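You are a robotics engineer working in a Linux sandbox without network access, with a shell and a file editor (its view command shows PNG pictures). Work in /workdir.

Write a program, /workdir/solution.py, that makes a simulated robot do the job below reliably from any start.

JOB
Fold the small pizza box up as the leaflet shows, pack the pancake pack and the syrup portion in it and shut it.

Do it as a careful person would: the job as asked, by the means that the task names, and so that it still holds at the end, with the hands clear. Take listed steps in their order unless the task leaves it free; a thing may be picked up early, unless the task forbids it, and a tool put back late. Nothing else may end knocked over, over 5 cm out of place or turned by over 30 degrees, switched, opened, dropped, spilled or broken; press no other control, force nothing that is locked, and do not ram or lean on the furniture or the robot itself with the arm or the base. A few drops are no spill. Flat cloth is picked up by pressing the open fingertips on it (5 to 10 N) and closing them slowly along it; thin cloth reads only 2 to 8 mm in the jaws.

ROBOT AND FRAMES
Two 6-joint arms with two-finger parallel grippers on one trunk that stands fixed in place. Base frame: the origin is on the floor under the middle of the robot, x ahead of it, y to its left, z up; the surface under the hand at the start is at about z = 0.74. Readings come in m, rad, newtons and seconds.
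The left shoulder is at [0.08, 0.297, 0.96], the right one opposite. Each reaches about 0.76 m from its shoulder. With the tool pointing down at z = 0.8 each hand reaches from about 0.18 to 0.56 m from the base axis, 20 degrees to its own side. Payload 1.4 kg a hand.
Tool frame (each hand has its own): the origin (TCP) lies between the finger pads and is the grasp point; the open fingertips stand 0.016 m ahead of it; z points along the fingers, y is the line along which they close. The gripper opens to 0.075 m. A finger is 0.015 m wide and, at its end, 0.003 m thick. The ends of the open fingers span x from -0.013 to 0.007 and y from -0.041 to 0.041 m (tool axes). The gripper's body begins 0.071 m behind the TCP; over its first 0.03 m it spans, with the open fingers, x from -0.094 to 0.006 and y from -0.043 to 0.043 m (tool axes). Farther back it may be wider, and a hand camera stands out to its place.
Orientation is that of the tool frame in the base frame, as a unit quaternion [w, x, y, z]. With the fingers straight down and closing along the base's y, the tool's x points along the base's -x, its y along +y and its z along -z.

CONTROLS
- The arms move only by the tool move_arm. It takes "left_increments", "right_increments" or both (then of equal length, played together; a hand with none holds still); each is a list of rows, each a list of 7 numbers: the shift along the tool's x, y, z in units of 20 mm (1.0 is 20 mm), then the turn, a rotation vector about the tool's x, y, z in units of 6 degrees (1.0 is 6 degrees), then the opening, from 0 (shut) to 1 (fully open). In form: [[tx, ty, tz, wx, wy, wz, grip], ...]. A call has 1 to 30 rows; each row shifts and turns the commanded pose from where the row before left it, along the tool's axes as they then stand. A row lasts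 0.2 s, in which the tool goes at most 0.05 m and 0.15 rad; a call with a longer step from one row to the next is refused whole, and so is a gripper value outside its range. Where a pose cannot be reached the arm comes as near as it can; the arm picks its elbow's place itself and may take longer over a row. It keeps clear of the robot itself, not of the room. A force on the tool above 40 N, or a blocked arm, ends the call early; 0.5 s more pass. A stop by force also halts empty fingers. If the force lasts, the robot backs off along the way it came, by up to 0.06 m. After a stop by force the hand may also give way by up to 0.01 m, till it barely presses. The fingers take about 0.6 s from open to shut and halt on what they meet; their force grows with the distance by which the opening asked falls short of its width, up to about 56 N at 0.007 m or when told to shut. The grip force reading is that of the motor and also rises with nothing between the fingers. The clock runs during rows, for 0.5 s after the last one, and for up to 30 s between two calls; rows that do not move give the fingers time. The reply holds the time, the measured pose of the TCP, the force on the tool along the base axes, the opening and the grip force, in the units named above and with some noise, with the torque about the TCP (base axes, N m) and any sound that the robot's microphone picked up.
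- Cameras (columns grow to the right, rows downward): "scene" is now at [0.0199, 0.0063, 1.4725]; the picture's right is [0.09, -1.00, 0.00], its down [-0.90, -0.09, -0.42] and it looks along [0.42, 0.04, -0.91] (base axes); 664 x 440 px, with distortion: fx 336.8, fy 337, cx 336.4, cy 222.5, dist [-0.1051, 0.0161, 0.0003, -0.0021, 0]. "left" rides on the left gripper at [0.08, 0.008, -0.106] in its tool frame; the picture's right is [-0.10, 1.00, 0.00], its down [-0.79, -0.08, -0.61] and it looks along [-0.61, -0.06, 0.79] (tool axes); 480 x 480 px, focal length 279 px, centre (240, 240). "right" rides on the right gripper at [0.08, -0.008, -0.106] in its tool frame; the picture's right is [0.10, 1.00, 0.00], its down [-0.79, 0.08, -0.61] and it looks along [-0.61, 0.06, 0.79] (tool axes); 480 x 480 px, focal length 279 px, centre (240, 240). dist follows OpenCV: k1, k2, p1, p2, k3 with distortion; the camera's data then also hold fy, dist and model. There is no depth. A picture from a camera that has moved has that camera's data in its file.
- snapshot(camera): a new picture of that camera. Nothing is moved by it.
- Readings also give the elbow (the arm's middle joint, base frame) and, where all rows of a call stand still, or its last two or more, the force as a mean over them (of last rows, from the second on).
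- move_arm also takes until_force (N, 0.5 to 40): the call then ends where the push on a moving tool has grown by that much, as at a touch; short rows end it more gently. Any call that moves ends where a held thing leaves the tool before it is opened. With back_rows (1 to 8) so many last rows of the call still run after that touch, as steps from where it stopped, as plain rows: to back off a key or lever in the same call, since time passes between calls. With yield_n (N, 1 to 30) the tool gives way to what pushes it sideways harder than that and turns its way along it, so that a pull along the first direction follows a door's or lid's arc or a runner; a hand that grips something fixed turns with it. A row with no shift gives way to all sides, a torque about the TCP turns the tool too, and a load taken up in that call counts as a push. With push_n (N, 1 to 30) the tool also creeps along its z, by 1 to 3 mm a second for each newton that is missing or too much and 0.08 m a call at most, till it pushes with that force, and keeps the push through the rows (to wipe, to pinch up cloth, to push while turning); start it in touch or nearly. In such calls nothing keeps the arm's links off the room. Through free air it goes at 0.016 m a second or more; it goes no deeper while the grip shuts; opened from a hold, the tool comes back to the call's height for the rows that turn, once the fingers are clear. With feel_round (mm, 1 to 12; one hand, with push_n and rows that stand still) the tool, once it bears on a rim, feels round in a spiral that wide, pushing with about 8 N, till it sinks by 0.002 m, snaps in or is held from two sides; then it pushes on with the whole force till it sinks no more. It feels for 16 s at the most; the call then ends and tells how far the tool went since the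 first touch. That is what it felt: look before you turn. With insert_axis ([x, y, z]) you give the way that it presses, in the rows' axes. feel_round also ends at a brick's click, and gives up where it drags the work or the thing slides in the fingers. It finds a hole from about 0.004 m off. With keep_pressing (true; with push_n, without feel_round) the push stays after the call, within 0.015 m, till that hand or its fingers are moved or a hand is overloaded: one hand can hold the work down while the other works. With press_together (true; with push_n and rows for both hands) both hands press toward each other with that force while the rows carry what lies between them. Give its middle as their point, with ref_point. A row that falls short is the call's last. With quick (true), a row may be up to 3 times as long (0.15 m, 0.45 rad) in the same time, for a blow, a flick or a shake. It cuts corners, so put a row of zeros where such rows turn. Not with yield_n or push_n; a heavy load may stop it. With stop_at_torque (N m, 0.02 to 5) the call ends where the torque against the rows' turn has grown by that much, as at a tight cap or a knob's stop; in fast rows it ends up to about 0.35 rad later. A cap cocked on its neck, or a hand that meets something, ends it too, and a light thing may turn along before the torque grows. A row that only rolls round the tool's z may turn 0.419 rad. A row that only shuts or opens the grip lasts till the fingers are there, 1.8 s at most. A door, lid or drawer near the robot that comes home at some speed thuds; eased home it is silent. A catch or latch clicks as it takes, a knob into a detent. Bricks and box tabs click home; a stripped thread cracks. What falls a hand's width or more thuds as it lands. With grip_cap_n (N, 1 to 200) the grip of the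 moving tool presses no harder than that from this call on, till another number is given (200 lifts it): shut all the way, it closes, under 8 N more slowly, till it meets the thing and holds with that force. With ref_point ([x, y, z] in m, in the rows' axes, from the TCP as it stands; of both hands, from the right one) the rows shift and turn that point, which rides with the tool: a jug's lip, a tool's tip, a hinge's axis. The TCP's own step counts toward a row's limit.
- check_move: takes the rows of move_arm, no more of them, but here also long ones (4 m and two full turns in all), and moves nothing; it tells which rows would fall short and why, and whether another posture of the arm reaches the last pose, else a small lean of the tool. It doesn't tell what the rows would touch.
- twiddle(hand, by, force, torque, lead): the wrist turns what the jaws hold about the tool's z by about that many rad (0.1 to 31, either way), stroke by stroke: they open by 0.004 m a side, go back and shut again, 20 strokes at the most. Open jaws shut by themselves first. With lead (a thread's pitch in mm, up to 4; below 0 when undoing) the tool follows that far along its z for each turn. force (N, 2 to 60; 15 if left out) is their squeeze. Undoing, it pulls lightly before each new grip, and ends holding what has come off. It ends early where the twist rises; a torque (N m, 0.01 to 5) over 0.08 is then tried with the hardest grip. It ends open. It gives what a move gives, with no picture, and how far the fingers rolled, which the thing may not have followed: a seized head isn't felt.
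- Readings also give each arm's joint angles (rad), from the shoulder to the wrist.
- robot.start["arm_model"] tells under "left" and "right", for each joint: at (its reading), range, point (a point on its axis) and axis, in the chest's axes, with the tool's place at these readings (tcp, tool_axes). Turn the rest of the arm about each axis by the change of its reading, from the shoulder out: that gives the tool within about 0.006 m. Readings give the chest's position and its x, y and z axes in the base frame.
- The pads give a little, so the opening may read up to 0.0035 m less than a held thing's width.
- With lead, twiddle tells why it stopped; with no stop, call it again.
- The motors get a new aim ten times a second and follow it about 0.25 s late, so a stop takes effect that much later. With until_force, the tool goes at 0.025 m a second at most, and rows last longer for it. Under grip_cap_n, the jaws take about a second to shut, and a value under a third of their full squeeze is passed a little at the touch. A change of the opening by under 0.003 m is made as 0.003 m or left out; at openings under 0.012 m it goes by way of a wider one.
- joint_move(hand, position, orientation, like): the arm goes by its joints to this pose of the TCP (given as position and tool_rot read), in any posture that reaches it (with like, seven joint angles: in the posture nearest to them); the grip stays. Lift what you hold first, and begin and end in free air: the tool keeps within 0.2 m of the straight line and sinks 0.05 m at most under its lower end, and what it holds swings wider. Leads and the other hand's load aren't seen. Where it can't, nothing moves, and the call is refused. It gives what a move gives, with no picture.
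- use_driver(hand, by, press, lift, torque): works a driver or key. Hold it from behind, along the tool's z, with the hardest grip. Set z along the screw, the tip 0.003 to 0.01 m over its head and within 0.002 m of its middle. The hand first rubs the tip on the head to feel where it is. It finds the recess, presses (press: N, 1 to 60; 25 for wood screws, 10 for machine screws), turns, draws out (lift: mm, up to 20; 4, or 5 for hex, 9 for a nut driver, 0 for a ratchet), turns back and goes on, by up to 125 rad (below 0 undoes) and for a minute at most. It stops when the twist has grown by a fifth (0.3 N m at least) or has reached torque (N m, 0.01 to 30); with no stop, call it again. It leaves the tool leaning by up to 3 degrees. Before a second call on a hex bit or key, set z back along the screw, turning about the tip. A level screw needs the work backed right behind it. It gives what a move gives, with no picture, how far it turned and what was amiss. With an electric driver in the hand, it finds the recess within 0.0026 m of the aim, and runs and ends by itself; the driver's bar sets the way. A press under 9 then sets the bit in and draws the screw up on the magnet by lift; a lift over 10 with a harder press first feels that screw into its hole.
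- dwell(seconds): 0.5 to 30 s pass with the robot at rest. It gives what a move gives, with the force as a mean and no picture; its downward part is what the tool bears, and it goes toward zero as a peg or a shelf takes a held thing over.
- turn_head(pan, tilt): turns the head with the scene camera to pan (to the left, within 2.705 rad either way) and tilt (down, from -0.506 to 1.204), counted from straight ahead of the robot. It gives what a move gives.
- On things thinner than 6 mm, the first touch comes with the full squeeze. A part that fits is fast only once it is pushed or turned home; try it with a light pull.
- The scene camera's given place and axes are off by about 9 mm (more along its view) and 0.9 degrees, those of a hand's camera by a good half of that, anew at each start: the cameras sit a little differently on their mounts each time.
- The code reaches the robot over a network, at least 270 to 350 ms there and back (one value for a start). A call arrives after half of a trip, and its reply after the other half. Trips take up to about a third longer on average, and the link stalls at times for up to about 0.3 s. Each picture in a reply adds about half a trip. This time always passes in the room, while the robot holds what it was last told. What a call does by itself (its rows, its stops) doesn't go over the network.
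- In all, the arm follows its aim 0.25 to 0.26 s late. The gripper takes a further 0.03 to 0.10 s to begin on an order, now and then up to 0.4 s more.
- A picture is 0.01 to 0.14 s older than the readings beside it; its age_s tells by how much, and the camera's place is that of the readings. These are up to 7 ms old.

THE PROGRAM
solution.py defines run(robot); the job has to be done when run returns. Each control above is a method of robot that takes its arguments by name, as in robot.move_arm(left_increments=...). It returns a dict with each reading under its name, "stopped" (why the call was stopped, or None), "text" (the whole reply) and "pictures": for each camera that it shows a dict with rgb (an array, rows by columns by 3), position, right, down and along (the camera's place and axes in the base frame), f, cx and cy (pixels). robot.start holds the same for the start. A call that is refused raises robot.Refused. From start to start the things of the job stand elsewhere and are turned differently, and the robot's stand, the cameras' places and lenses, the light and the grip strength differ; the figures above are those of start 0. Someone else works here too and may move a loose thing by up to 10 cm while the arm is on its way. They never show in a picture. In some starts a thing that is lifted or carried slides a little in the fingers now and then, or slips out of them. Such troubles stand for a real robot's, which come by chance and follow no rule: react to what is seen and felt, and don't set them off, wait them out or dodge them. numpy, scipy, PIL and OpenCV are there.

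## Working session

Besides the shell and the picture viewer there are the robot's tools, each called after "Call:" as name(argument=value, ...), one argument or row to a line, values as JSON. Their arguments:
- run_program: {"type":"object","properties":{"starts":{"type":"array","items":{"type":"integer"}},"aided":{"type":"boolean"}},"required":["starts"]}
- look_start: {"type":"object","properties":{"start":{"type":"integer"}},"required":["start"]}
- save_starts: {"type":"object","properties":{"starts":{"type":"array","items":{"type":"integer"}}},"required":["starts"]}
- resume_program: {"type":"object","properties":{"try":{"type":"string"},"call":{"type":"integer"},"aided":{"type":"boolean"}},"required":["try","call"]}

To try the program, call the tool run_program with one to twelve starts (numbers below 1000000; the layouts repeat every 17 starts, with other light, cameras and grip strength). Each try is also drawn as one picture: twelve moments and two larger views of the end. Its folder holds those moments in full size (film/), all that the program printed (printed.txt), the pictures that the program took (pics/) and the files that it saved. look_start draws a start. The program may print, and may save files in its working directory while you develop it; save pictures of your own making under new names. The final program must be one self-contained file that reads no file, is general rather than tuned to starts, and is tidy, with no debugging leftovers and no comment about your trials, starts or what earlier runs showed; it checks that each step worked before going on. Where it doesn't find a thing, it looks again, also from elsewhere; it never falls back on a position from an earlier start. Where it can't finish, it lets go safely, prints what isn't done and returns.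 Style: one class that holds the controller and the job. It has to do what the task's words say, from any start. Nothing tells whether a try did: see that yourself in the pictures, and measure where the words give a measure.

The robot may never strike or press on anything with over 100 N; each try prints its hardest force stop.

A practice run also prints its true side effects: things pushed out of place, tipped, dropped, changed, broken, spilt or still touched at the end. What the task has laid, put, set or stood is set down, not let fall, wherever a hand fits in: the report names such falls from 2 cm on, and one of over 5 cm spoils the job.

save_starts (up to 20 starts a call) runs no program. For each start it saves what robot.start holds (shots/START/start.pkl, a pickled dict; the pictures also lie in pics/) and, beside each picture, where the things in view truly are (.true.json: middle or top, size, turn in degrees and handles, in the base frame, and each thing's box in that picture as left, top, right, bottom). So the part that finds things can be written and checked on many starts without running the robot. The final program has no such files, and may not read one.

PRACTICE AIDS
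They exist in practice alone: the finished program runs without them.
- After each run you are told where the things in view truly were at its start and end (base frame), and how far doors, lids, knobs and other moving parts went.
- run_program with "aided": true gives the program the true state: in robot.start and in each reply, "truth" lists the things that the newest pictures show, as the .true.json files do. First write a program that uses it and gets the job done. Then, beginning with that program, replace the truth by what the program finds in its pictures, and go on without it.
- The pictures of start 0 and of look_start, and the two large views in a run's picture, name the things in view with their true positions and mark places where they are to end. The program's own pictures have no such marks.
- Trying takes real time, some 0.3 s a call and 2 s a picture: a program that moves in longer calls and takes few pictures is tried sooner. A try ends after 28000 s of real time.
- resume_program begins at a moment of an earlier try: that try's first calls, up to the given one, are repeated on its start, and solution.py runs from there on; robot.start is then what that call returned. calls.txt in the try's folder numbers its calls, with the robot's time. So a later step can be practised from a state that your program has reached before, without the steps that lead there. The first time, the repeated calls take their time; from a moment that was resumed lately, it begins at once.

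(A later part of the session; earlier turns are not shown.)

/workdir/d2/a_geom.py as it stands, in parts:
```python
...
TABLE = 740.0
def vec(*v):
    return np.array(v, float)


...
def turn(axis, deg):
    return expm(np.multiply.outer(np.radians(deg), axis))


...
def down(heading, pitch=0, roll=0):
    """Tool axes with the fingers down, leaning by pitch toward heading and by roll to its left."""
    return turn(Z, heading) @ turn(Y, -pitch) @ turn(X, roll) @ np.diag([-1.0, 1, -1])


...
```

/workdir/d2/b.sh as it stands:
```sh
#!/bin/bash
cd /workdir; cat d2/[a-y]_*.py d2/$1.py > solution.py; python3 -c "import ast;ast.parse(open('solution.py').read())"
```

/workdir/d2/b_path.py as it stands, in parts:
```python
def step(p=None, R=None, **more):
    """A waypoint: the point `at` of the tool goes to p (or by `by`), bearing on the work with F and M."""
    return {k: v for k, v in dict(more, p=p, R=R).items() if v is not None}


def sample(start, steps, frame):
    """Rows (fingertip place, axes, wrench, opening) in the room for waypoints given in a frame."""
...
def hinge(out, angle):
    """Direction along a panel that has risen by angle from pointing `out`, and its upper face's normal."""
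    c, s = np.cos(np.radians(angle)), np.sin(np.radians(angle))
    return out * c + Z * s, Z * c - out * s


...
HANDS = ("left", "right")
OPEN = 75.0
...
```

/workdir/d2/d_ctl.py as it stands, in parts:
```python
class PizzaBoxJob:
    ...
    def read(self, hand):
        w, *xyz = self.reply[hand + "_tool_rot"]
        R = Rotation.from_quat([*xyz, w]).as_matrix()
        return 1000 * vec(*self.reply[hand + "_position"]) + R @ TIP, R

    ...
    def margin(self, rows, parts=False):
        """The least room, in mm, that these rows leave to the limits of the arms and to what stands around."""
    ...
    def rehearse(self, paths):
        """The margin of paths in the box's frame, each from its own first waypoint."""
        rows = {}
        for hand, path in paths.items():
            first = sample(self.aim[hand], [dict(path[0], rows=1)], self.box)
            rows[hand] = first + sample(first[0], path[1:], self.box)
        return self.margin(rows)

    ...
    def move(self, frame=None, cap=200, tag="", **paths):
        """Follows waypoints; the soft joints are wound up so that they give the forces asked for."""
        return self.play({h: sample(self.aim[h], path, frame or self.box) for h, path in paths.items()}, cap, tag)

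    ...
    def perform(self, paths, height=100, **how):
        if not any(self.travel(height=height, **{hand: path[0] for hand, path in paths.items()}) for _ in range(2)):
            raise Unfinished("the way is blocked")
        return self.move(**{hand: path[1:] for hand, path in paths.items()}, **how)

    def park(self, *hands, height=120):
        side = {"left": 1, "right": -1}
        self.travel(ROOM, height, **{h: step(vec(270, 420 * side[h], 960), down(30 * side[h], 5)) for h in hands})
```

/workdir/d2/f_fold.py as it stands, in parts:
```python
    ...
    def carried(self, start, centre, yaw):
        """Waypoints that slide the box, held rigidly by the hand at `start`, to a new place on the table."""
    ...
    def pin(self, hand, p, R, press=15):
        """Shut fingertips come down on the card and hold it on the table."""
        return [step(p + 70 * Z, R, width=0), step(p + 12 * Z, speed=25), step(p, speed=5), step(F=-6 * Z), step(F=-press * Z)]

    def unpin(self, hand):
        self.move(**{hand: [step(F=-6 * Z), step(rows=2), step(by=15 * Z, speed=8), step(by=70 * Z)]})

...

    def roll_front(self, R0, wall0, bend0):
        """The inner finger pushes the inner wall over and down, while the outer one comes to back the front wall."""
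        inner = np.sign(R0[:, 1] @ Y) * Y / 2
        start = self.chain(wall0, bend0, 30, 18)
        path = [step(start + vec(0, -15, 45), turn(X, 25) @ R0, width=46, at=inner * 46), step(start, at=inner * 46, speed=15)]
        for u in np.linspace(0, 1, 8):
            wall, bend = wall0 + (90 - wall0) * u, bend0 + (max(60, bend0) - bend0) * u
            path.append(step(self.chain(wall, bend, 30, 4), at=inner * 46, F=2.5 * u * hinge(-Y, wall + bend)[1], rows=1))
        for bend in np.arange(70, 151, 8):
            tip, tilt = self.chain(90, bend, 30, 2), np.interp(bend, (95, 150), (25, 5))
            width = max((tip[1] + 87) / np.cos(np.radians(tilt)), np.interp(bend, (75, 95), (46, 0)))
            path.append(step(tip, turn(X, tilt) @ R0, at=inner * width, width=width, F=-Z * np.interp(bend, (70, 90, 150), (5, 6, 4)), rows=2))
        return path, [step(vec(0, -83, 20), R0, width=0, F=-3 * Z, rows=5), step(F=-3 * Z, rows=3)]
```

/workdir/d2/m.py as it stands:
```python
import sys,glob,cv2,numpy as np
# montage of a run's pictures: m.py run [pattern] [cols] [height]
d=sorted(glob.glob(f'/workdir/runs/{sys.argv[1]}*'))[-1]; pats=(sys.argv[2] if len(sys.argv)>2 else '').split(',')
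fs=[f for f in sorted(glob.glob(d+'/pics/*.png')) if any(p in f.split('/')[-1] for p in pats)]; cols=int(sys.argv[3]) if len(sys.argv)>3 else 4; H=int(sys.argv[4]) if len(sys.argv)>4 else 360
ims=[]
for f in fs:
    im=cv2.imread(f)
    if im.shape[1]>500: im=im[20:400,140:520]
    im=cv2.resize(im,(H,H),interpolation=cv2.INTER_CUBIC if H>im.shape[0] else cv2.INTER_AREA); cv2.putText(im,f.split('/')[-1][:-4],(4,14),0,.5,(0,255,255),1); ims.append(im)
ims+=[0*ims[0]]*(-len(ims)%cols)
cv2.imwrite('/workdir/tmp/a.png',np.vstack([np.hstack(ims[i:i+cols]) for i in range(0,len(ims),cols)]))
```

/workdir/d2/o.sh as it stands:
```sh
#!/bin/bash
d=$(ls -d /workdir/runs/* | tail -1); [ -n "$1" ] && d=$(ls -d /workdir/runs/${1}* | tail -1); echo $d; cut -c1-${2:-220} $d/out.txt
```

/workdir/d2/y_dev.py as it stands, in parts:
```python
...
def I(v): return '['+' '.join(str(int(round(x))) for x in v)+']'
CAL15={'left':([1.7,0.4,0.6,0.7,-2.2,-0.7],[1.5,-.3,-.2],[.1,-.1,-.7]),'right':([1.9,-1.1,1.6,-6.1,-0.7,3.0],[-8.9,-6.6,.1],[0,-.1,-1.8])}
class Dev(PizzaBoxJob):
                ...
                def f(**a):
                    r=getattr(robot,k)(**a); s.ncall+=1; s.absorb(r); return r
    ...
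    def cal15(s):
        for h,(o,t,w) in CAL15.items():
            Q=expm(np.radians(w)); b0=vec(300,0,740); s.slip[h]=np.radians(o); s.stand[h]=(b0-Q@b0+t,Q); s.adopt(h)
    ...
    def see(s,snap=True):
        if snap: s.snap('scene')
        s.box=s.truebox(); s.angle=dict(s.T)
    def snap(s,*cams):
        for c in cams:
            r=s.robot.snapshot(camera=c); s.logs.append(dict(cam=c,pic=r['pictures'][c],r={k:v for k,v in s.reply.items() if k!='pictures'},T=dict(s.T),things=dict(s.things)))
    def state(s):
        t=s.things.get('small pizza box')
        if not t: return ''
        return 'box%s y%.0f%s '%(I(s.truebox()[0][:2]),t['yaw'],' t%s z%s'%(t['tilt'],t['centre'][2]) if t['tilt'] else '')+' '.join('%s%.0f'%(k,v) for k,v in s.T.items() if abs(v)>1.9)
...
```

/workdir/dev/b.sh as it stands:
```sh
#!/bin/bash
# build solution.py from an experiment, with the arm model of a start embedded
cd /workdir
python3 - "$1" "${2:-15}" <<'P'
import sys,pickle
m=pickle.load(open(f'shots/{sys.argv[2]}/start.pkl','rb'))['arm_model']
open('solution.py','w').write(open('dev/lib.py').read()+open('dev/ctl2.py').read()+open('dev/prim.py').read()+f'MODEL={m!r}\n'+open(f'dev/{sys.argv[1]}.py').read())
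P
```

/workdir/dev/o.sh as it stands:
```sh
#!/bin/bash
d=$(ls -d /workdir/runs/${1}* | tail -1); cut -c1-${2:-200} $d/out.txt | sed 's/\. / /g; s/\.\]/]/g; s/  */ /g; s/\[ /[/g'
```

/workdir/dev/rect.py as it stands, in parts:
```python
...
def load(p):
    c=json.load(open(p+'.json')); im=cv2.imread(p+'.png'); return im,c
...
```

```bash
cd /workdir; d2/o.sh; python3 d2/m.py 038 left,right 3 400
```

```text
/workdir/runs/038_start15
hold[5] r[0 77 3] e[0 5 0] F[-1 -2 -21] | box[393 55] y175 RB71 LB72 IW19 RF75 RS71 FW44 LF70 LS72 
push[9] l[0 -92 73] e[0 -3 0] F[-3 2 -1] w56/0 | box[393 55] y175 RB71 LB72 IW27 WT6 RF96 RS71 FW92 LF96 LS71 
b60[10] l[0 -87 66] e[0 1 1] F[1 1 -4] w56/0 | box[393 55] y175 RB71 LB72 IW34 WT10 RF99 RS71 FW93 LF99 LS71 
b70[11] l[0 -83 62] e[0 2 1] F[-2 0 -5] w56/0 | box[393 55] y175 RB71 LB72 IW39 WT12 RF102 RS71 FW94 LF102 LS71 
b80[12] l[1 -81 59] e[1 1 3] F[-1 1 -5] w56/0 | box[393 55] y175 RB71 LB72 IW42 WT14 RF104 RS72 FW95 LF104 LS72 
b90[13] l[1 -79 55] e[1 2 5] F[-2 0 -7] w56/1 | box[393 55] y175 RB71 LB72 IW48 WT14 RF107 RS72 FW95 LF107 LS72 
b100[14] l[0 -79 54] e[0 2 8] F[-1 0 -8] w56/1 | box[393 55] y175 RB71 LB72 IW52 WT14 RF108 RS73 FW96 LF108 LS73 
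b110[15] l[1 -78 54] e[1 3 12] F[-3 2 -9] w56/1 | box[393 55] y175 RB71 LB72 IW54 WT14 RF109 RS73 FW96 LF109 LS73 
b120[16] l[1 -79 54] e[1 5 16] F[-3 1 -12] w56/1 r[3 0 0] | box[393 55] y175 RB71 LB72 IW56 WT14 RF110 RS73 FW96 LF110 LS73 
b130[17] l[0 -75 54] e[0 7 19] F[-3 1 -16] w46/3 r[3 0 0] | box[393 55] y175 RB71 LB72 IW60 WT13 RF110 RS74 FW96 LF110 LS74 
b140[18] l[0 -76 54] e[0 9 22] F[-3 0 -16] w46/3 r[4 0 0] | box[393 55] y175 RB71 LB72 IW62 WT13 RF111 RS74 FW96 LF111 LS74 
b150[19] l[0 -77 54] e[0 11 25] F[-4 1 -16] w46/2 r[4 0 0] | box[393 55] y175 RB71 LB72 IW64 WT13 RF111 RS75 FW95 LF111 LS75 
pinch[22] l[-4 -69 58] e[-4 12 30] F[-3 0 -17] w17/3 r[3 1 -1] | box[393 55] y175 RB71 LB72 IW68 WT14 RF113 RS76 FW95 LF113 LS76 
pinch[23] l[-6 -71 56] e[-6 12 34] F[-4 1 -22] r[3 1 -1] | box[393 55] y175 RB71 LB72 IW68 WT15 RF114 RS77 FW95 LF114 LS77 
down[26] l[-4 -71 51] e[-4 12 35] F[-5 2 -29] r[3 1 -1] | box[393 55] y175 RB71 LB72 IW68 WT18 RF115 RS78 FW95 LF114 LS78 
off[27] l[-3 -81 85] e[-3 2 -1] F[0 1 0] w30/0 | box[393 55] y175 RB71 LB72 IW53 WT10 RF87 RS78 FW80 LF87 LS78 
box[394 55] y175 RB71 LB72 IW53 WT10 RF87 RS78 FW80 LF87 LS78
```

```bash
cd /workdir; python3 - <<'E'
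s=open('d2/f_fold.py').read()
old=s[s.index("    def roll_front("):]
new='''    def gripping(self, side, y, lean, angle, upto=None):
        """Takes a side wall from above and, if asked, sets it to an angle."""
        out, R0 = side * X, down(-90 * np.sign(lean), abs(lean))
        at = lambda a, radius=31, **more: step(vec(81.5 * side, y, 1.5) + radius * hinge(out, a)[0], turn(np.cross(out, Z), a - 90) @ R0, **more)
        path = [at(angle, 85, width=36), at(angle, speed=15), step(width=0, rows=5)]
        return path + ([at(upto, F=-3 * Z, rows=3), step(F=-9 * Z, rows=2)] if upto else [])

    def roll_front(self, side, heading, wall0, bend0, end=85):
        """One finger rolls the inner wall over the ears. The other first holds a side upright, then backs the front wall."""
        x = side * 38.0
        inner = np.sign(down(heading)[:, 1] @ X) * -side * Y / 2

        def touch(wall, bend, off, width, tilt, lean, swing=0, push=0, press=0, **more):
            R = turn(Z, -side * swing) @ turn(X, lean) @ turn(Y, side * tilt) @ down(heading)
            along, inward = hinge(-Y, wall + bend)
            top = vec(x, -86.5, 1.5) + 51 * hinge(-Y, wall)[0] + 6.9 * hinge(-Y, wall + np.interp(bend, (50, 180), (12, 70)))[0]
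            clear = off + 1.5 + 7 * abs(R[:, 0] @ inward) + max(0, 6 * (R @ inner) @ inward)
            return step(top + np.interp(bend, (90, 130), (24, 29)) * along - clear * inward, R, at=inner * width, width=width,
                        F=push * inward - press * side * X, **more)

        first = touch(wall0, bend0, 18, OPEN, 20, 20)
        push = [dict(first, p=first["p"] + vec(0, -15, 45)), dict(first, speed=15)]
        push += [touch(wall0 + (89 - wall0) * u, bend0 + (40 - bend0) * u, 0, OPEN, 20, 20, push=2 * u, rows=1) for u in np.linspace(0, 1, 8)]
        push += [touch(89, bend, 0, OPEN, 20, 15, push=3, rows=2) for bend in (50, 60)]
        brace = [touch(89, 60, 0, 53, 29, 15, push=3, press=3, rows=6)]
        over = [touch(89, bend, 0, 46 / np.cos(np.radians(tilt)), tilt, np.interp(bend, (60, 130), (15, 0)), push=4, press=3, rows=2)
                for bend, tilt in zip(np.linspace(70, 130, 7), np.linspace(26, 3, 7))]
        rounding = [touch(89, 130, 0, 68, 3, 0, push=4, rows=3), touch(89, 130, 0, 68, 0, 0, end, push=4, rows=14)]
        R = rounding[-1]["R"]
        pinch = [touch(89, 130, 0, 32, 0, 0, end, push=3, rows=4), step(vec(x, -81, 28), R, width=16, F=-2 * Z, rows=6),
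                 step(vec(x, -83, 24), R, width=0, F=-4 * Z, rows=4), step(F=-4 * Z, rows=3)]
        return push, brace, over, rounding, pinch
'''
open('d2/f_fold.py','w').write(s.replace(old,new))
E
cat > d2/off.py <<'E'
# offline job object
import glob,pickle
src=''.join(open(f).read() for f in sorted(glob.glob('/workdir/d2/[a-y]_*.py')) if not f.endswith('off.py'))
exec(compile(src,'src','exec'),globals())
def out(*a): pass
def offline(n=15):
    class Rb: start=pickle.load(open(f'/workdir/shots/{n}/start.pkl','rb')); Refused=Exception
    j=Dev(Rb()); side={'left':1,'right':-1}
    for h in HANDS: j.aim[h]=(vec(270,420*side[h],960),down(30*side[h],5),np.zeros(6),75)
    return j
def parts(j,paths):
    rows={}
    for hand,path in paths.items():
        first=sample(j.aim[hand],[dict(path[0],rows=1)],j.box); rows[hand]=first+sample(first[0],path[1:],j.box)
    m=j.margin(rows,True); k=min(m,key=m.get); return int(m[k]),k
E
mv d2/off.py d2/zoff.py; sed -i "s/ if not f.endswith('off.py')//" d2/zoff.py
cat > tmp/f1.py <<'E'
exec(open('/workdir/d2/zoff.py').read())
j=offline()
for xc in (330,390,450):
  for yaw in (150,165,180,195,210):
    o=[]
    j.box=(vec(xc,40,TABLE),turn(Z,yaw))
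    for side in (-1,1):
      best=[]
      for heading in (90,-90):
        for y in (0,30,58):
          for lean in (12,25):
            g=j.gripping(-side,y,lean,72,90)
            m=parts(j,{'left':sum(j.roll_front(side,heading,44,20,75),[]),'right':g})
            best.append((m[0],m[1],heading,y,lean))
      o.append(max(best,key=lambda b:b[0]))
    print(xc,yaw,o)
E
python3 tmp/f1.py
```

```text
330 150 [(-65, ('left', 'joints'), 90, 0, 25), (42, 'arms', -90, 58, 25)]
330 165 [(-36, ('left', 'joints'), 90, 0, 12), (25, ('left', 'joints'), -90, 58, 25)]
330 180 [(3, ('right', 'plate'), 90, 0, 25), (-5, ('left', 'joints'), 90, 30, 25)]
330 195 [(15, ('right', 'plate'), 90, 58, 25), (-76, ('right', 'reach'), 90, 58, 25)]
330 210 [(32, ('right', 'plate'), 90, 58, 25), (-195, ('right', 'reach'), 90, 58, 25)]
390 150 [(-213, ('left', 'reach'), 90, 0, 12), (42, 'arms', -90, 58, 25)]
390 165 [(-143, ('left', 'reach'), 90, 0, 12), (41, ('left', 'joints'), -90, 58, 25)]
390 180 [(-51, ('left', 'joints'), 90, 0, 12), (-97, ('right', 'reach'), 90, 58, 25)]
390 195 [(4, ('left', 'joints'), 90, 0, 25), (-234, ('right', 'reach'), 90, 58, 25)]
390 210 [(42, 'arms', 90, 58, 25), (-346, ('right', 'reach'), 90, 58, 25)]
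450 150 [(-384, ('left', 'reach'), 90, 0, 12), (42, 'arms', -90, 58, 25)]
450 165 [(-288, ('left', 'reach'), -90, 0, 12), (-108, ('right', 'reach'), 90, 58, 25)]
450 180 [(-160, ('left', 'joints'), -90, 0, 12), (-262, ('right', 'reach'), 90, 58, 25)]
450 195 [(-108, ('left', 'reach'), 90, 0, 12), (-395, ('right', 'reach'), 90, 58, 25)]
450 210 [(3, ('left', 'joints'), 90, 0, 25), (-500, ('right', 'reach'), 90, 30, 25)]
```

```bash
cd /workdir; cat > d2/e9.py <<'E'
def experiment(j):
    j.cal15(); j.unsure={'left','right'}; j.see()
    j.park('left')
    g=j.gripping(1,30,25,j.angle['RS']); j.perform({'right':g},tag='grip')
    j.move(tag='shift',right=j.carried(g[1],(390,40),156)+[step(rows=2)]); j.move(tag='open',right=[step(width=36,rows=3),step(by=60*Z)]); j.see()
    j.perform({'right':j.gripping(-1,50,25,j.angle['LS'],90)},tag='hold'); j.see(False)
    push,brace,over,rounding,pinch=j.roll_front(1,-90,j.angle['FW'],j.angle['IW']+j.angle['WT'],80)
    j.perform({'left':push},tag='push'); j.snap('left')
    j.move(tag='brace',left=brace); j.snap('left')
    for i in range(0,7,2): j.move(tag='over',left=over[i:i+2])
    j.snap('left')
    for s in rounding: j.move(tag='round',left=[s])
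    j.snap('left')
    for s in pinch[:-1]: j.move(tag='pinch',cap=25,left=[s])
    j.move(tag='pinch',cap=25,left=pinch[-1:]); j.snap('left','right')
    j.move(tag='down',cap=25,left=[step(by=-6*Z,F=-10*Z,rows=6),step(F=-10*Z,rows=3)])
    j.move(tag='off',left=[step(width=30,rows=3),step(by=70*Z)])
    j.move(tag='open',right=[step(rows=2),step(width=30,rows=3),step(by=60*Z)]); j.snap('left','right'); j.see(); out(j.state())
E
d2/b.sh e9
```

```text
(no output)
```

Call:
resume_program(
  try="037_start15",
  call=136,
  aided=true,
)

```text
start 15: the program ran to its end; ended at 542 s after 38 calls; force stops 0; side effects: pancake box inner is still touched; picture: runs/039_start15/film.png
truly, at the start (base frame, m): small pizza box middle [0.366, 0.077, 0.741], turned -177.0 degrees; pancake pack middle [0.451, 0.386, 0.751], turned 76.0 degrees; small pizza box inside top [0.366, 0.075, 0.743], turned -177.0 degrees; syrup portion middle [0.339, -0.407, 0.749], turned 131.0 degrees; small pizza box lid flap middle [0.384, -0.244, 0.741], turned to 0.0 degrees (shut 90.0, open 0.0); small pizza box right lid wing middle [0.282, -0.151, 0.741], turned to 0.0 degrees (shut 90.0, open 0.0); small pizza box inner wall middle [0.356, 0.246, 0.741], turned to -0.0 degrees (shut 90.0, open 0.0); small pizza box wall top middle [0.358, 0.218, 0.741], turned to -0.0 degrees (shut 90.0, open 0.0); small pizza box lid middle [0.378, -0.142, 0.741], turned to 0.0 degrees (shut 90.0, open 0.0); small pizza box right front ear middle [0.252, 0.183, 0.741], turned to -0.0 degrees (shut 90.0, open 0.0); small pizza box front wall middle [0.359, 0.189, 0.741], turned to -0.0 degrees (shut 90.0, open 0.0); small pizza box left lid wing middle [0.475, -0.14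, 0.741], turned to 0.0 degrees (shut 90.0, open 0.0)
truly, at the end (base frame, m): small pizza box middle [0.394, 0.038, 0.741], turned 156.0 degrees; pancake pack middle [0.451, 0.386, 0.751], turned 76.0 degrees; small pizza box inside top [0.393, 0.036, 0.743], turned 156.0 degrees; syrup portion middle [0.339, -0.407, 0.749], turned 131.0 degrees; small pizza box inner wall middle [0.427, 0.113, 0.813], turned to 59.6 degrees (shut 90.0, open 0.0); small pizza box wall top middle [0.434, 0.13, 0.794], turned to 6.6 degrees (shut 90.0, open 0.0); small pizza box right front ear middle [0.375, 0.139, 0.772], turned to 85.6 degrees (shut 90.0, open 0.0); small pizza box left back ear middle [0.41, -0.07, 0.771], turned to 71.9 degrees (shut 90.0, open 0.0); small pizza box front wall middle [0.431, 0.123, 0.766], turned to 74.3 degrees (shut 90.0, open 0.0); small pizza box left side middle [0.472, 0.003, 0.767], turned to 81.6 degrees (shut 90.0, open 0.0); small pizza box left front ear middle [0.479, 0.093, 0.771], turned to 86.4 degrees (shut 90.0, open 0.0); small pizza box right side middle [0.314, 0.072, 0.767], turned to 78.8 degrees (shut 90.0, open 0.0); small pizza box back wall middle [0.348, -0.065, 0.741], turned to 0.0 degrees (shut 90.0, open 0.0); small pizza box right back ear middle [0.301, -0.023, 0.772], turned to 70.6 degrees (shut 90.0, open 0.0); small pizza box left lid wing middle [0.392, -0.205, 0.742], turned to 0.4 degrees (shut 90.0, open 0.0); small pizza box lid middle [0.305, -0.163, 0.741], turned to -0.0 degrees (shut 90.0, open 0.0)
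truly, parts that move: small pizza box lid flap turns from 90 (shut) to 0 (open) degrees: 0 at the start, 0 to 0.1 on the way, 0.1 at the end; small pizza box right lid wing turns from 90 (shut) to 0 (open) degrees: 0 at the start, 0 to 0.1 on the way, 0.1 at the end; small pizza box inner wall turns from 90 (shut) to 0 (open) degrees: -0 at the start, -0 to 81.8 on the way, 59.6 at the end; small pizza box wall top turns from 90 (shut) to 0 (open) degrees: -0 at the start, -0 to 15.8 on the way, 6.6 at the end; small pizza box lid turns from 90 (shut) to 0 (open) degrees: 0 at the start, -0.1 to 0 on the way, -0 at the end; small pizza box right front ear turns from 90 (shut) to 0 (open) degrees: -0 at the start, -0 to 102.1 on the way, 85.6 at the end; small pizza box front wall turns from 90 (shut) to 0 (open) degrees: -0 at the start, -0 to 90.6 on the way, 74.3 at the end; small pizza box left lid wing turns from 90 (shut) to 0 (open) degrees: 0 at the start, 0 to 0.4 on the way, 0.4 at the end
```

```bash
cd /workdir; d2/o.sh; python3 d2/m.py 039 left,right 4 300
```

```text
/workdir/runs/039_start15
grip[8] r[91 28 33] e[-1 -2 3] F[0 0 0] w2/58 | box[393 55] y175 RB71 LB72 IW19 RF75 RS71 FW44 LF70 LS72 
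shift[9] r[95 13 34] e[-3 -1 3] F[1 2 -2] w2/58 | box[393 38] y156 RB71 LB72 IW19 RF75 RS70 FW44 LF70 LS72 
open[10] r[97 13 89] e[-1 -1 -2] F[1 1 1] w36/0 | box[393 38] y156 RB71 LB72 IW19 RF75 RS70 FW44 LF70 LS72 
hold[13] r[-82 53 33] e[-1 3 1] F[2 -1 -9] w2/58 | box[394 38] y156 RB71 LB72 IW19 RF75 RS70 FW40 LF86 LS89 
push[15] l[76 -66 62] e[3 -2 -1] F[-1 2 -4] w75/0 | box[394 39] y156 RB71 LB72 IW35 WT11 RF96 RS70 FW90 LF90 LS90 
brace[17] l[57 -68 63] e[-4 -4 1] F[-1 2 -1] w53/0 | box[394 38] y156 RB71 LB72 IW33 WT10 RF95 RS71 FW90 LF90 LS90 
over[19] l[53 -65 61] e[-8 -6 5] F[-2 3 -4] w50/0 | box[394 38] y156 RB71 LB72 IW40 WT14 RF97 RS72 FW90 LF90 LS90 
over[20] l[53 -65 58] e[-8 -7 6] F[-4 2 -6] w47/3 | box[394 39] y156 RB71 LB72 IW54 WT16 RF100 RS74 FW90 LF90 LS90 
over[21] l[53 -65 58] e[-8 -9 12] F[-7 2 -10] w47/3 | box[394 39] y156 RB71 LB72 IW59 WT16 RF100 RS74 FW91 LF90 LS90 
over[22] l[54 -65 58] e[-7 -9 16] F[-5 1 -10] w47/3 | box[394 39] y156 RB71 LB72 IW63 WT16 RF101 RS75 FW91 LF90 LS90 
round[24] l[62 -64 55] e[-10 -8 13] F[-2 1 -11] w68/0 | box[394 39] y156 RB71 LB72 IW68 WT15 RF102 RS76 FW90 LF90 LS90 
round[25] l[27 -96 56] e[-17 -4 15] F[-2 -1 -10] w68/0 r[0 4 1] | box[394 39] y156 RB71 LB72 IW74 WT15 RF102 RS78 FW90 LF90 LS90 
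pinch[27] l[25 -84 56] e[-16 -10 15] F[-2 0 -7] w44/0 r[-1 4 0] | box[394 39] y156 RB71 LB72 IW78 WT15 RF102 RS79 FW90 LF90 LS90 
pinch[28] l[22 -79 54] e[-16 2 26] F[2 -1 -15] w18/8 r[1 4 0] | box[394 39] y156 RB71 LB72 IW82 WT14 RF100 RS80 FW90 LF90 LS90 
pinch[29] l[22 -84 55] e[-16 -1 31] F[1 1 -17] r[0 4 0] | box[394 39] y156 RB71 LB72 IW73 WT13 RF92 RS80 FW90 LF90 LS90 
pinch[30] l[22 -82 55] e[-16 1 31] F[0 0 -17] r[0 4 0] | box[394 39] y156 RB71 LB72 IW73 WT13 RF92 RS79 FW90 LF90 LS90 
down[33] l[23 -82 54] e[-15 1 36] F[1 0 -26] r[0 4 0] | box[394 39] y156 RB71 LB72 IW73 WT16 RF92 RS79 FW90 LF90 LS90 
off[34] l[37 -84 85] e[-1 -1 -3] F[1 0 0] w30/0 | box[394 39] y156 RB71 LB72 IW59 WT6 RF86 RS79 FW76 LF89 LS90 
open[35] r[-78 50 89] e[3 0 -3] F[0 0 0] w30/0 | box[394 38] y156 RB71 LB72 IW60 WT7 RF86 RS79 FW75 LF86 LS82 
box[394 38] y156 RB71 LB72 IW60 WT7 RF86 RS79 FW74 LF86 LS82
```

```bash
cd /workdir; python3 - <<'E'
s=open('d2/f_fold.py').read()
old=s[s.index("        first = touch(wall0"):s.index("        rounding = [")]
new='''        def braced(bend, lean, **more):
            drop = touch(89, bend, 0, OPEN, 20, lean)["p"][2] - 37
            return touch(89, bend, 0, np.hypot(drop, 45), np.degrees(np.arctan2(drop, 45)), lean, press=2.5, **more)

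        first = touch(wall0, bend0, 18, OPEN, 24, 20)
        push = [dict(first, p=first["p"] + vec(0, -15, 45)), dict(first, speed=15)]
        push += [touch(wall0 + (89 - wall0) * u, bend0 + (40 - bend0) * u, 0, OPEN, 24, 20, push=2 * u, rows=1) for u in np.linspace(0, 1, 8)]
        push += [touch(89, bend, 0, OPEN, tilt, 15, push=3, rows=2) for bend, tilt in ((50, 26), (60, 29))]
        brace = [braced(60, 15, push=3, rows=7)]
        over = [braced(bend, np.interp(bend, (60, 130), (15, 0)), push=4, rows=2) for bend in np.linspace(70, 130, 7)]
'''
open('d2/f_fold.py','w').write(s.replace(old,new).replace("x = side * 38.0","x = side * 39.0"))
s=open('d2/e9.py').read()
a=s.index("    j.park('left')"); b=s.index("    j.perform({'right':j.gripping(-1")
open('d2/e9.py','w').write(s[:a]+s[b:])
E
d2/b.sh e9; sed -n 146,149p runs/039*/calls.txt
```

```text
146 492.7 s move_arm
147 493.1 s snapshot
148 496.5 s move_arm
149 501.1 s move_arm
```

Call:
resume_program(
  try="039_start15",
  call=147,
  aided=true,
)

```text
start 15: the program ran to its end; ended at 548 s after 32 calls; force stops 0; side effects: none; picture: runs/040_start15/film.png
truly, at the start (base frame, m): small pizza box middle [0.366, 0.077, 0.741], turned -177.0 degrees; pancake pack middle [0.451, 0.386, 0.751], turned 76.0 degrees; small pizza box inside top [0.366, 0.075, 0.743], turned -177.0 degrees; syrup portion middle [0.339, -0.407, 0.749], turned 131.0 degrees; small pizza box lid flap middle [0.384, -0.244, 0.741], turned to 0.0 degrees (shut 90.0, open 0.0); small pizza box right lid wing middle [0.282, -0.151, 0.741], turned to 0.0 degrees (shut 90.0, open 0.0); small pizza box inner wall middle [0.356, 0.246, 0.741], turned to -0.0 degrees (shut 90.0, open 0.0); small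 pizza box wall top middle [0.358, 0.218, 0.741], turned to -0.0 degrees (shut 90.0, open 0.0); small pizza box lid middle [0.378, -0.142, 0.741], turned to 0.0 degrees (shut 90.0, open 0.0); small pizza box right front ear middle [0.252, 0.183, 0.741], turned to -0.0 degrees (shut 90.0, open 0.0); small pizza box front wall middle [0.359, 0.189, 0.741], turned to -0.0 degrees (shut 90.0, open 0.0); small pizza box left lid wing middle [0.475, -0.14, 0.741], turned to 0.0 degrees (shut 90.0, open 0.0)
truly, at the end (base frame, m): small pizza box middle [0.395, 0.039, 0.741], turned 156.0 degrees; pancake pack middle [0.451, 0.386, 0.751], turned 76.0 degrees; small pizza box inside top [0.394, 0.037, 0.743], turned 156.0 degrees; syrup portion middle [0.339, -0.407, 0.749], turned 131.0 degrees; small pizza box inner wall middle [0.435, 0.129, 0.805], turned to 27.7 degrees (shut 90.0, open 0.0); small pizza box right front ear middle [0.378, 0.144, 0.772], turned to 78.0 degrees (shut 90.0, open 0.0); small pizza box wall top middle [0.443, 0.146, 0.785], turned to 56.4 degrees (shut 90.0, open 0.0); small pizza box left back ear middle [0.412, -0.07, 0.771], turned to 71.9 degrees (shut 90.0, open 0.0); small pizza box front wall middle [0.437, 0.132, 0.762], turned to 51.1 degrees (shut 90.0, open 0.0); small pizza box left side middle [0.474, 0.004, 0.767], turned to 80.2 degrees (shut 90.0, open 0.0); small pizza box right side middle [0.316, 0.074, 0.767], turned to 78.1 degrees (shut 90.0, open 0.0); small pizza box left front ear middle [0.484, 0.096, 0.772], turned to 79.6 degrees (shut 90.0, open 0.0); small pizza box back wall middle [0.349, -0.064, 0.742], turned to 0.1 degrees (shut 90.0, open 0.0); small pizza box right back ear middle [0.302, -0.021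, 0.772], turned to 70.6 degrees (shut 90.0, open 0.0); small pizza box left lid wing middle [0.393, -0.204, 0.742], turned to 1.3 degrees (shut 90.0, open 0.0); small pizza box lid middle [0.306, -0.162, 0.742], turned to -0.2 degrees (shut 90.0, open 0.0)
truly, parts that move: small pizza box lid flap turns from 90 (shut) to 0 (open) degrees: 0 at the start, 0 to 0.1 on the way, 0.1 at the end; small pizza box right lid wing turns from 90 (shut) to 0 (open) degrees: 0 at the start, 0 to 0.1 on the way, 0.1 at the end; small pizza box inner wall turns from 90 (shut) to 0 (open) degrees: -0 at the start, -0 to 51.4 on the way, 27.7 at the end; small pizza box wall top turns from 90 (shut) to 0 (open) degrees: -0 at the start, -0 to 98.4 on the way, 56.4 at the end; small pizza box lid turns from 90 (shut) to 0 (open) degrees: 0 at the start, -0.2 to 0 on the way, -0.2 at the end; small pizza box right front ear turns from 90 (shut) to 0 (open) degrees: -0 at the start, -0 to 96.5 on the way, 78 at the end; small pizza box front wall turns from 90 (shut) to 0 (open) degrees: -0 at the start, -0 to 90.5 on the way, 51.1 at the end; small pizza box left lid wing turns from 90 (shut) to 0 (open) degrees: 0 at the start, 0 to 1.3 on the way, 1.3 at the end
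```

```bash
cd /workdir; d2/o.sh; python3 d2/m.py 040 left,right 4 300
```

```text
/workdir/runs/040_start15
hold[5] r[-82 54 34] e[0 4 1] F[1 -3 -11] w2/58 | box[394 38] y156 RS70 RB71 RF75 LB72 FW40 IW19 LS89 LF86 
push[9] l[75 -63 56] e[3 -1 -1] F[-1 2 -4] w75/1 | box[394 38] y156 RS70 RB71 RF96 LB72 FW90 WT12 IW37 LS90 LF90 
brace[11] l[64 -64 55] e[2 -2 -1] F[-3 3 -4] w59/1 | box[394 38] y156 RS86 RB71 RF90 LB72 FW90 WT12 IW36 LS90 LF90 
over[13] l[61 -61 51] e[0 -3 0] F[-5 3 -5] w53/0 | box[394 38] y156 RS90 RB71 RF90 LB72 FW90 WT24 IW44 LS90 LF90 
over[14] l[60 -62 50] e[-2 -5 3] F[-3 2 -4] w50/0 | box[394 38] y156 RS92 RB71 RF90 LB72 FW90 WT29 IW49 LS90 LF90 
over[15] l[59 -62 49] e[-2 -6 6] F[-6 1 -8] w47/0 | box[394 38] y156 RS92 RB71 RF90 LB72 FW90 WT38 IW51 LS90 LF90 
over[16] l[60 -62 48] e[-2 -6 8] F[-7 -1 -10] w47/0 | box[394 38] y156 RS90 RB71 RF90 LB72 FW90 WT49 IW51 LS90 LF90 
round[18] l[65 -64 48] e[-8 -8 6] F[-2 -1 -8] w68/0 | box[396 38] y155 RS86 RB71 RF89 LB72 FW88 WT54 IW47 LS90 LF90 
round[19] l[43 -102 48] e[-2 -10 7] F[-2 0 -6] w68/0 | box[396 38] y155 RS87 RB71 RF92 LB72 FW89 WT65 IW47 LS90 LF90 
pinch[21] l[39 -82 46] e[-3 -7 6] F[2 0 -4] w32/0 | box[396 38] y155 RS86 RB71 RF89 LB72 FW86 WT70 IW46 LS90 LF89 
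pinch[22] l[39 -82 45] e[0 -1 17] F[-2 1 -10] w17/13 | box[396 38] y155 RS88 RB71 RF93 LB72 FW90 WT79 IW51 LS90 LF90 
pinch[23] l[40 -84 44] e[1 -1 20] F[2 1 -13] w13/22 | box[396 38] y155 RS90 RB71 RF92 LB72 FW90 WT96 IW48 LS90 LF90 
pinch[24] l[40 -84 44] e[1 -1 20] F[0 0 -13] w13/22 | box[396 38] y155 RS90 RB71 RF92 LB72 FW90 WT97 IW48 LS90 LF90 
down[27] l[40 -84 42] e[1 -1 24] F[-2 1 -21] w13/22 | box[396 38] y155 RS90 RB71 RF90 LB72 FW90 WT98 IW48 LS90 LF90 
off[28] l[42 -82 86] e[3 1 -2] F[-4 1 1] w30/0 | box[395 38] y156 RS78 RB71 RF78 LB72 FW52 WT56 IW28 LS90 LF87 
open[29] r[-81 50 91] e[0 0 -2] F[1 2 0] w30/0 | box[395 39] y156 RS78 RB71 RF78 LB72 FW51 WT56 IW28 LS80 LF80 
box[395 39] y156 RS78 RB71 RF78 LB72 FW51 WT56 IW28 LS80 LF80
```

```bash
cd /workdir; python3 - <<'E'
s=open('d2/f_fold.py').read()
s=s.replace("np.interp(bend, (90, 130), (24, 29)) * along","33 * along").replace("((50, 26), (60, 29))","((52, 26), (66, 29))").replace("braced(60, 15, push=3, rows=7)","braced(66, 15, push=3, rows=7)").replace("np.linspace(70, 130, 7)","np.linspace(75, 130, 7)").replace('lean)["p"][2] - 37','lean)["p"][2] - 39')
s=s.replace("step(vec(x, -81, 28), R, width=16","step(vec(x, -80, 22), R, width=16").replace("step(vec(x, -83, 24), R, width=0","step(vec(x, -83, 19), R, width=0")
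open('d2/f_fold.py','w').write(s)
s=open('d2/y_dev.py').read()
open('d2/y_dev.py','w').write(s.replace("[1.5,-.3,-.2]","[1.5,-.3,3.3]"))
E
d2/b.sh e9
```

```text
(no output)
```

Call:
resume_program(
  try="039_start15",
  call=147,
  aided=true,
)

```text
start 15: the program ran to its end; ended at 547 s after 32 calls; force stops 0; side effects: none; picture: runs/041_start15/film.png
truly, at the start (base frame, m): small pizza box middle [0.366, 0.077, 0.741], turned -177.0 degrees; pancake pack middle [0.451, 0.386, 0.751], turned 76.0 degrees; small pizza box inside top [0.366, 0.075, 0.743], turned -177.0 degrees; syrup portion middle [0.339, -0.407, 0.749], turned 131.0 degrees; small pizza box lid flap middle [0.384, -0.244, 0.741], turned to 0.0 degrees (shut 90.0, open 0.0); small pizza box right lid wing middle [0.282, -0.151, 0.741], turned to 0.0 degrees (shut 90.0, open 0.0); small pizza box inner wall middle [0.356, 0.246, 0.741], turned to -0.0 degrees (shut 90.0, open 0.0); small pizza box wall top middle [0.358, 0.218, 0.741], turned to -0.0 degrees (shut 90.0, open 0.0); small pizza box lid middle [0.378, -0.142, 0.741], turned to 0.0 degrees (shut 90.0, open 0.0); small pizza box right front ear middle [0.252, 0.183, 0.741], turned to -0.0 degrees (shut 90.0, open 0.0); small pizza box front wall middle [0.359, 0.189, 0.741], turned to -0.0 degrees (shut 90.0, open 0.0); small pizza box left lid wing middle [0.475, -0.14, 0.741], turned to 0.0 degrees (shut 90.0, open 0.0)
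truly, at the end (base frame, m): small pizza box middle [0.396, 0.04, 0.741], turned 156.0 degrees; pancake pack middle [0.451, 0.386, 0.751], turned 76.0 degrees; small pizza box inside top [0.395, 0.038, 0.743], turned 156.0 degrees; syrup portion middle [0.339, -0.407, 0.749], turned 131.0 degrees; small pizza box inner wall middle [0.436, 0.13, 0.801], turned to 73.7 degrees (shut 90.0, open 0.0); small pizza box right front ear middle [0.378, 0.145, 0.772], turned to 78.0 degrees (shut 90.0, open 0.0); small pizza box wall top middle [0.444, 0.149, 0.785], turned to 23.9 degrees (shut 90.0, open 0.0); small pizza box left back ear middle [0.412, -0.069, 0.771], turned to 71.9 degrees (shut 90.0, open 0.0); small pizza box front wall middle [0.437, 0.133, 0.762], turned to 51.1 degrees (shut 90.0, open 0.0); small pizza box left side middle [0.474, 0.005, 0.767], turned to 80.2 degrees (shut 90.0, open 0.0); small pizza box right side middle [0.316, 0.075, 0.767], turned to 78.1 degrees (shut 90.0, open 0.0); small pizza box left front ear middle [0.484, 0.097, 0.772], turned to 79.6 degrees (shut 90.0, open 0.0); small pizza box back wall middle [0.35, -0.063, 0.742], turned to 0.1 degrees (shut 90.0, open 0.0); small pizza box right back ear middle [0.303, -0.02, 0.772], turned to 70.6 degrees (shut 90.0, open 0.0); small pizza box left lid wing middle [0.393, -0.203, 0.742], turned to 1.4 degrees (shut 90.0, open 0.0); small pizza box lid middle [0.306, -0.161, 0.742], turned to -0.1 degrees (shut 90.0, open 0.0)
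truly, parts that move: small pizza box lid flap turns from 90 (shut) to 0 (open) degrees: 0 at the start, 0 to 0.1 on the way, 0.1 at the end; small pizza box right lid wing turns from 90 (shut) to 0 (open) degrees: 0 at the start, 0 to 0.1 on the way, 0.1 at the end; small pizza box inner wall turns from 90 (shut) to 0 (open) degrees: -0 at the start, -0 to 126.2 on the way, 73.7 at the end; small pizza box wall top turns from 90 (shut) to 0 (open) degrees: -0 at the start, -0 to 49.2 on the way, 23.9 at the end; small pizza box lid turns from 90 (shut) to 0 (open) degrees: 0 at the start, -0.2 to 0 on the way, -0.1 at the end; small pizza box right front ear turns from 90 (shut) to 0 (open) degrees: -0 at the start, -0 to 99.2 on the way, 78 at the end; small pizza box front wall turns from 90 (shut) to 0 (open) degrees: -0 at the start, -0 to 90.6 on the way, 51.1 at the end; small pizza box left lid wing turns from 90 (shut) to 0 (open) degrees: 0 at the start, 0 to 1.4 on the way, 1.4 at the end
```

```bash
cd /workdir; d2/o.sh; python3 d2/m.py 041 left,right 4 300
```

```text
/workdir/runs/041_start15
hold[5] r[-82 54 32] e[0 4 0] F[1 -2 -10] w2/58 | box[394 39] y156 RS70 RB71 RF75 FW40 IW19 LS89 LF85 
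push[9] l[75 -54 57] e[3 -2 -1] F[-2 2 -4] w75/1 | box[394 39] y156 RS72 RB71 RF99 FW91 WT16 IW45 LS89 LF90 
brace[11] l[64 -54 57] e[2 -2 -1] F[-2 2 -1] w58/0 | box[394 39] y156 RS86 RB71 RF90 FW90 WT16 IW46 LS89 LF90 
over[13] l[60 -52 53] e[-2 -2 1] F[-3 1 -2] w52/0 | box[395 38] y156 RS90 RB71 RF90 FW90 WT22 IW57 LS90 LF90 
over[14] l[58 -53 52] e[-4 -3 5] F[-4 0 -6] w49/0 | box[395 38] y156 RS92 RB71 RF90 FW90 WT23 IW66 LS90 LF90 
over[15] l[58 -55 46] e[-3 -4 4] F[-5 0 -6] w46/0 | box[395 38] y156 RS91 RB71 RF90 FW90 WT26 IW90 LS90 LF90 
over[16] l[57 -58 44] e[-4 -5 4] F[-4 -1 -5] w46/0 | box[395 38] y156 RS92 RB71 RF90 FW90 WT26 IW101 LS90 LF90 
round[18] l[60 -59 42] e[-13 -6 3] F[2 -2 -3] w68/0 r[-1 3 1] | box[396 39] y155 RS88 RB71 RF89 FW83 WT22 IW104 LS90 LF89 
round[19] l[39 -98 41] e[-6 -9 2] F[0 -1 -4] w68/1 | box[396 39] y156 RS89 RB71 RF89 FW84 WT22 IW111 LS90 LF89 
pinch[21] l[38 -77 40] e[-4 -6 2] F[0 -1 -2] w41/0 | box[397 39] y155 RS88 RB71 RF89 FW84 WT19 IW108 LS90 LF89 LB72 
pinch[22] l[40 -80 39] e[1 0 17] F[-1 1 -10] w19/17 | box[397 39] y155 RS86 RB71 RF90 FW90 WT25 IW124 LS90 LF90 LB72 
pinch[23] l[40 -82 38] e[1 1 19] F[1 0 -11] w15/19 | box[397 39] y155 RS87 RB71 RF90 FW90 WT31 IW126 LS90 LF90 LB72 
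pinch[24] l[40 -83 38] e[1 0 19] F[-1 0 -10] w13/21 | box[397 39] y155 RS87 RB71 RF90 FW90 WT39 IW125 LS90 LF90 LB72 
down[27] l[40 -84 36] e[1 -1 23] F[0 0 -19] w12/22 | box[397 39] y155 RS88 RB71 RF90 FW90 WT49 IW123 LS90 LF90 LB72 
off[28] l[42 -83 80] e[3 0 -3] F[1 -1 1] w30/0 | box[396 40] y156 RS79 RB71 RF79 FW52 WT24 IW74 LS90 LF87 LB72 
open[29] r[-81 51 91] e[0 0 -2] F[1 -1 0] w30/0 | box[396 40] y156 RS78 RB71 RF78 FW51 WT24 IW74 LS80 LF80 LB72 
box[396 40] y156 RS78 RB71 RF78 FW51 WT24 IW74 LS80 LF80 LB72
```

```bash
cd /workdir; python3 - <<'E'
s=open('d2/e9.py').read()
a=s.index("    j.move(tag='down'"); b=s.index("    j.move(tag='off'")
s=s[:a]+'''    j.move(tag='loose',cap=25,left=[step(width=22,rows=3),step(vec(39,-80,20),F=-5*Z,rows=6)])
    j.move(tag='hard',left=[step(vec(39,-83,20),width=0,F=-3*Z,rows=6)])
    j.move(tag='rock',left=[step(vec(39,-83,20),turn(X,-8)@pinch[1]['R'],F=-8*Z,rows=6)])
    j.move(tag='rock',left=[step(vec(39,-83,20),turn(X,8)@pinch[1]['R'],F=-8*Z,rows=6)])
    j.move(tag='rock',left=[step(vec(39,-83,20),pinch[1]['R'],F=-8*Z,rows=6)]); j.snap('right')
    j.move(tag='open',right=[step(rows=2),step(width=30,rows=3),step(by=60*Z)])
    best=[]
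    for xl in (39,):
      for tl in (30,38):
        for xr in (-60,-70):
          for hd in (-90,-60,-120,180,90):
            for lean in (0,10,20):
              L=[step(vec(xl+12,-82,24),turn(Y,tl)@pinch[1]['R'])]; Rr=j.pin('right',vec(xr,-83,55),turn(Y,-lean)@down(hd,10),28)
              best.append((round(j.rehearse({'left':L,'right':Rr})),tl,xr,hd,lean))
    best.sort(reverse=True); out(best[:8]); _,tl,xr,hd,lean=best[0]
    j.move(tag='lean',cap=25,left=[step(width=15,rows=3),step(vec(51,-82,24),turn(Y,tl)@pinch[1]['R'],speed=5)])
    Rr=j.pin('right',vec(xr,-83,57),turn(Y,-lean)@down(hd,10),15)
    j.perform({'right':Rr},height=110,tag='top')
    for f in (22,28,34): j.move(tag='top',right=[step(F=-f*Z,rows=3),step(F=-f*Z,rows=2)])
    j.unpin('right')
'''+s[b:]
s=s.replace("j.move(tag='open',right=[step(rows=2),step(width=30,rows=3),step(by=60*Z)]); j.snap('left','right'); j.see()","j.snap('left','right'); j.see()")
s=s.replace("; j.snap('left')","").replace("    j.snap('left')\n","")
open('d2/e9.py','w').write(s)
E
d2/b.sh e9
```

```text
(no output)
```

Call:
resume_program(
  try="039_start15",
  call=147,
  aided=true,
)

```text
start 15: the program ran to its end; ended at 554 s after 30 calls; force stops 0; side effects: pancake box front is still touched; pancake box inner is still touched; picture: runs/042_start15/film.png
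truly, at the start (base frame, m): small pizza box middle [0.366, 0.077, 0.741], turned -177.0 degrees; pancake pack middle [0.451, 0.386, 0.751], turned 76.0 degrees; small pizza box inside top [0.366, 0.075, 0.743], turned -177.0 degrees; syrup portion middle [0.339, -0.407, 0.749], turned 131.0 degrees; small pizza box lid flap middle [0.384, -0.244, 0.741], turned to 0.0 degrees (shut 90.0, open 0.0); small pizza box right lid wing middle [0.282, -0.151, 0.741], turned to 0.0 degrees (shut 90.0, open 0.0); small pizza box inner wall middle [0.356, 0.246, 0.741], turned to -0.0 degrees (shut 90.0, open 0.0); small pizza box wall top middle [0.358, 0.218, 0.741], turned to -0.0 degrees (shut 90.0, open 0.0); small pizza box lid middle [0.378, -0.142, 0.741], turned to 0.0 degrees (shut 90.0, open 0.0); small pizza box right front ear middle [0.252, 0.183, 0.741], turned to -0.0 degrees (shut 90.0, open 0.0); small pizza box front wall middle [0.359, 0.189, 0.741], turned to -0.0 degrees (shut 90.0, open 0.0); small pizza box left lid wing middle [0.475, -0.14, 0.741], turned to 0.0 degrees (shut 90.0, open 0.0)
truly, at the end (base frame, m): small pizza box middle [0.41, 0.046, 0.741], turned 166.0 degrees; small pizza box inside top [0.409, 0.044, 0.743], turned 166.0 degrees; syrup portion middle [0.339, -0.407, 0.749], turned 131.0 degrees; small pizza box right front ear middle [0.378, 0.14, 0.768], turned to 89.6 degrees (shut 90.0, open 0.0); small pizza box inner wall middle [0.428, 0.12, 0.772], turned to 117.3 degrees (shut 90.0, open 0.0); small pizza box front wall middle [0.431, 0.13, 0.767], turned to 89.9 degrees (shut 90.0, open 0.0); small pizza box wall top middle [0.43, 0.127, 0.795], turned to 50.8 degrees (shut 90.0, open 0.0); small pizza box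 left back ear middle [0.442, -0.057, 0.768], turned to 71.8 degrees (shut 90.0, open 0.0); small pizza box right side middle [0.33, 0.066, 0.767], turned to 87.5 degrees (shut 90.0, open 0.0); small pizza box left front ear middle [0.482, 0.114, 0.768], turned to 89.6 degrees (shut 90.0, open 0.0); small pizza box left side middle [0.49, 0.026, 0.767], turned to 87.5 degrees (shut 90.0, open 0.0); small pizza box back wall middle [0.383, -0.063, 0.741], turned to -0.0 degrees (shut 90.0, open 0.0); small pizza box right back ear middle [0.334, -0.031, 0.768], turned to 70.5 degrees (shut 90.0, open 0.0); small pizza box left lid wing middle [0.451, -0.193, 0.742], turned to 0.4 degrees (shut 90.0, open 0.0); small pizza box lid middle [0.357, -0.167, 0.741], turned to 0.0 degrees (shut 90.0, open 0.0); small pizza box right lid wing middle [0.263, -0.147, 0.742], turned to 0.1 degrees (shut 90.0, open 0.0)
truly, parts that move: small pizza box lid flap turns from 90 (shut) to 0 (open) degrees: 0 at the start, 0 to 0.1 on the way, 0.1 at the end; small pizza box right lid wing turns from 90 (shut) to 0 (open) degrees: 0 at the start, 0 to 0.1 on the way, 0.1 at the end; small pizza box inner wall turns from 90 (shut) to 0 (open) degrees: -0 at the start, -0 to 127 on the way, 117.3 at the end; small pizza box wall top turns from 90 (shut) to 0 (open) degrees: -0 at the start, -0 to 59.7 on the way, 50.8 at the end; small pizza box lid turns from 90 (shut) to 0 (open) degrees: 0 at the start, -0.1 to 0.1 on the way, 0 at the end; small pizza box right front ear turns from 90 (shut) to 0 (open) degrees: -0 at the start, -0 to 99.2 on the way, 89.6 at the end; small pizza box front wall turns from 90 (shut) to 0 (open) degrees: -0 at the start, -0 to 90.6 on the way, 89.9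 at the end; small pizza box left lid wing turns from 90 (shut) to 0 (open) degrees: 0 at the start, 0 to 0.4 on the way, 0.4 at the end
```

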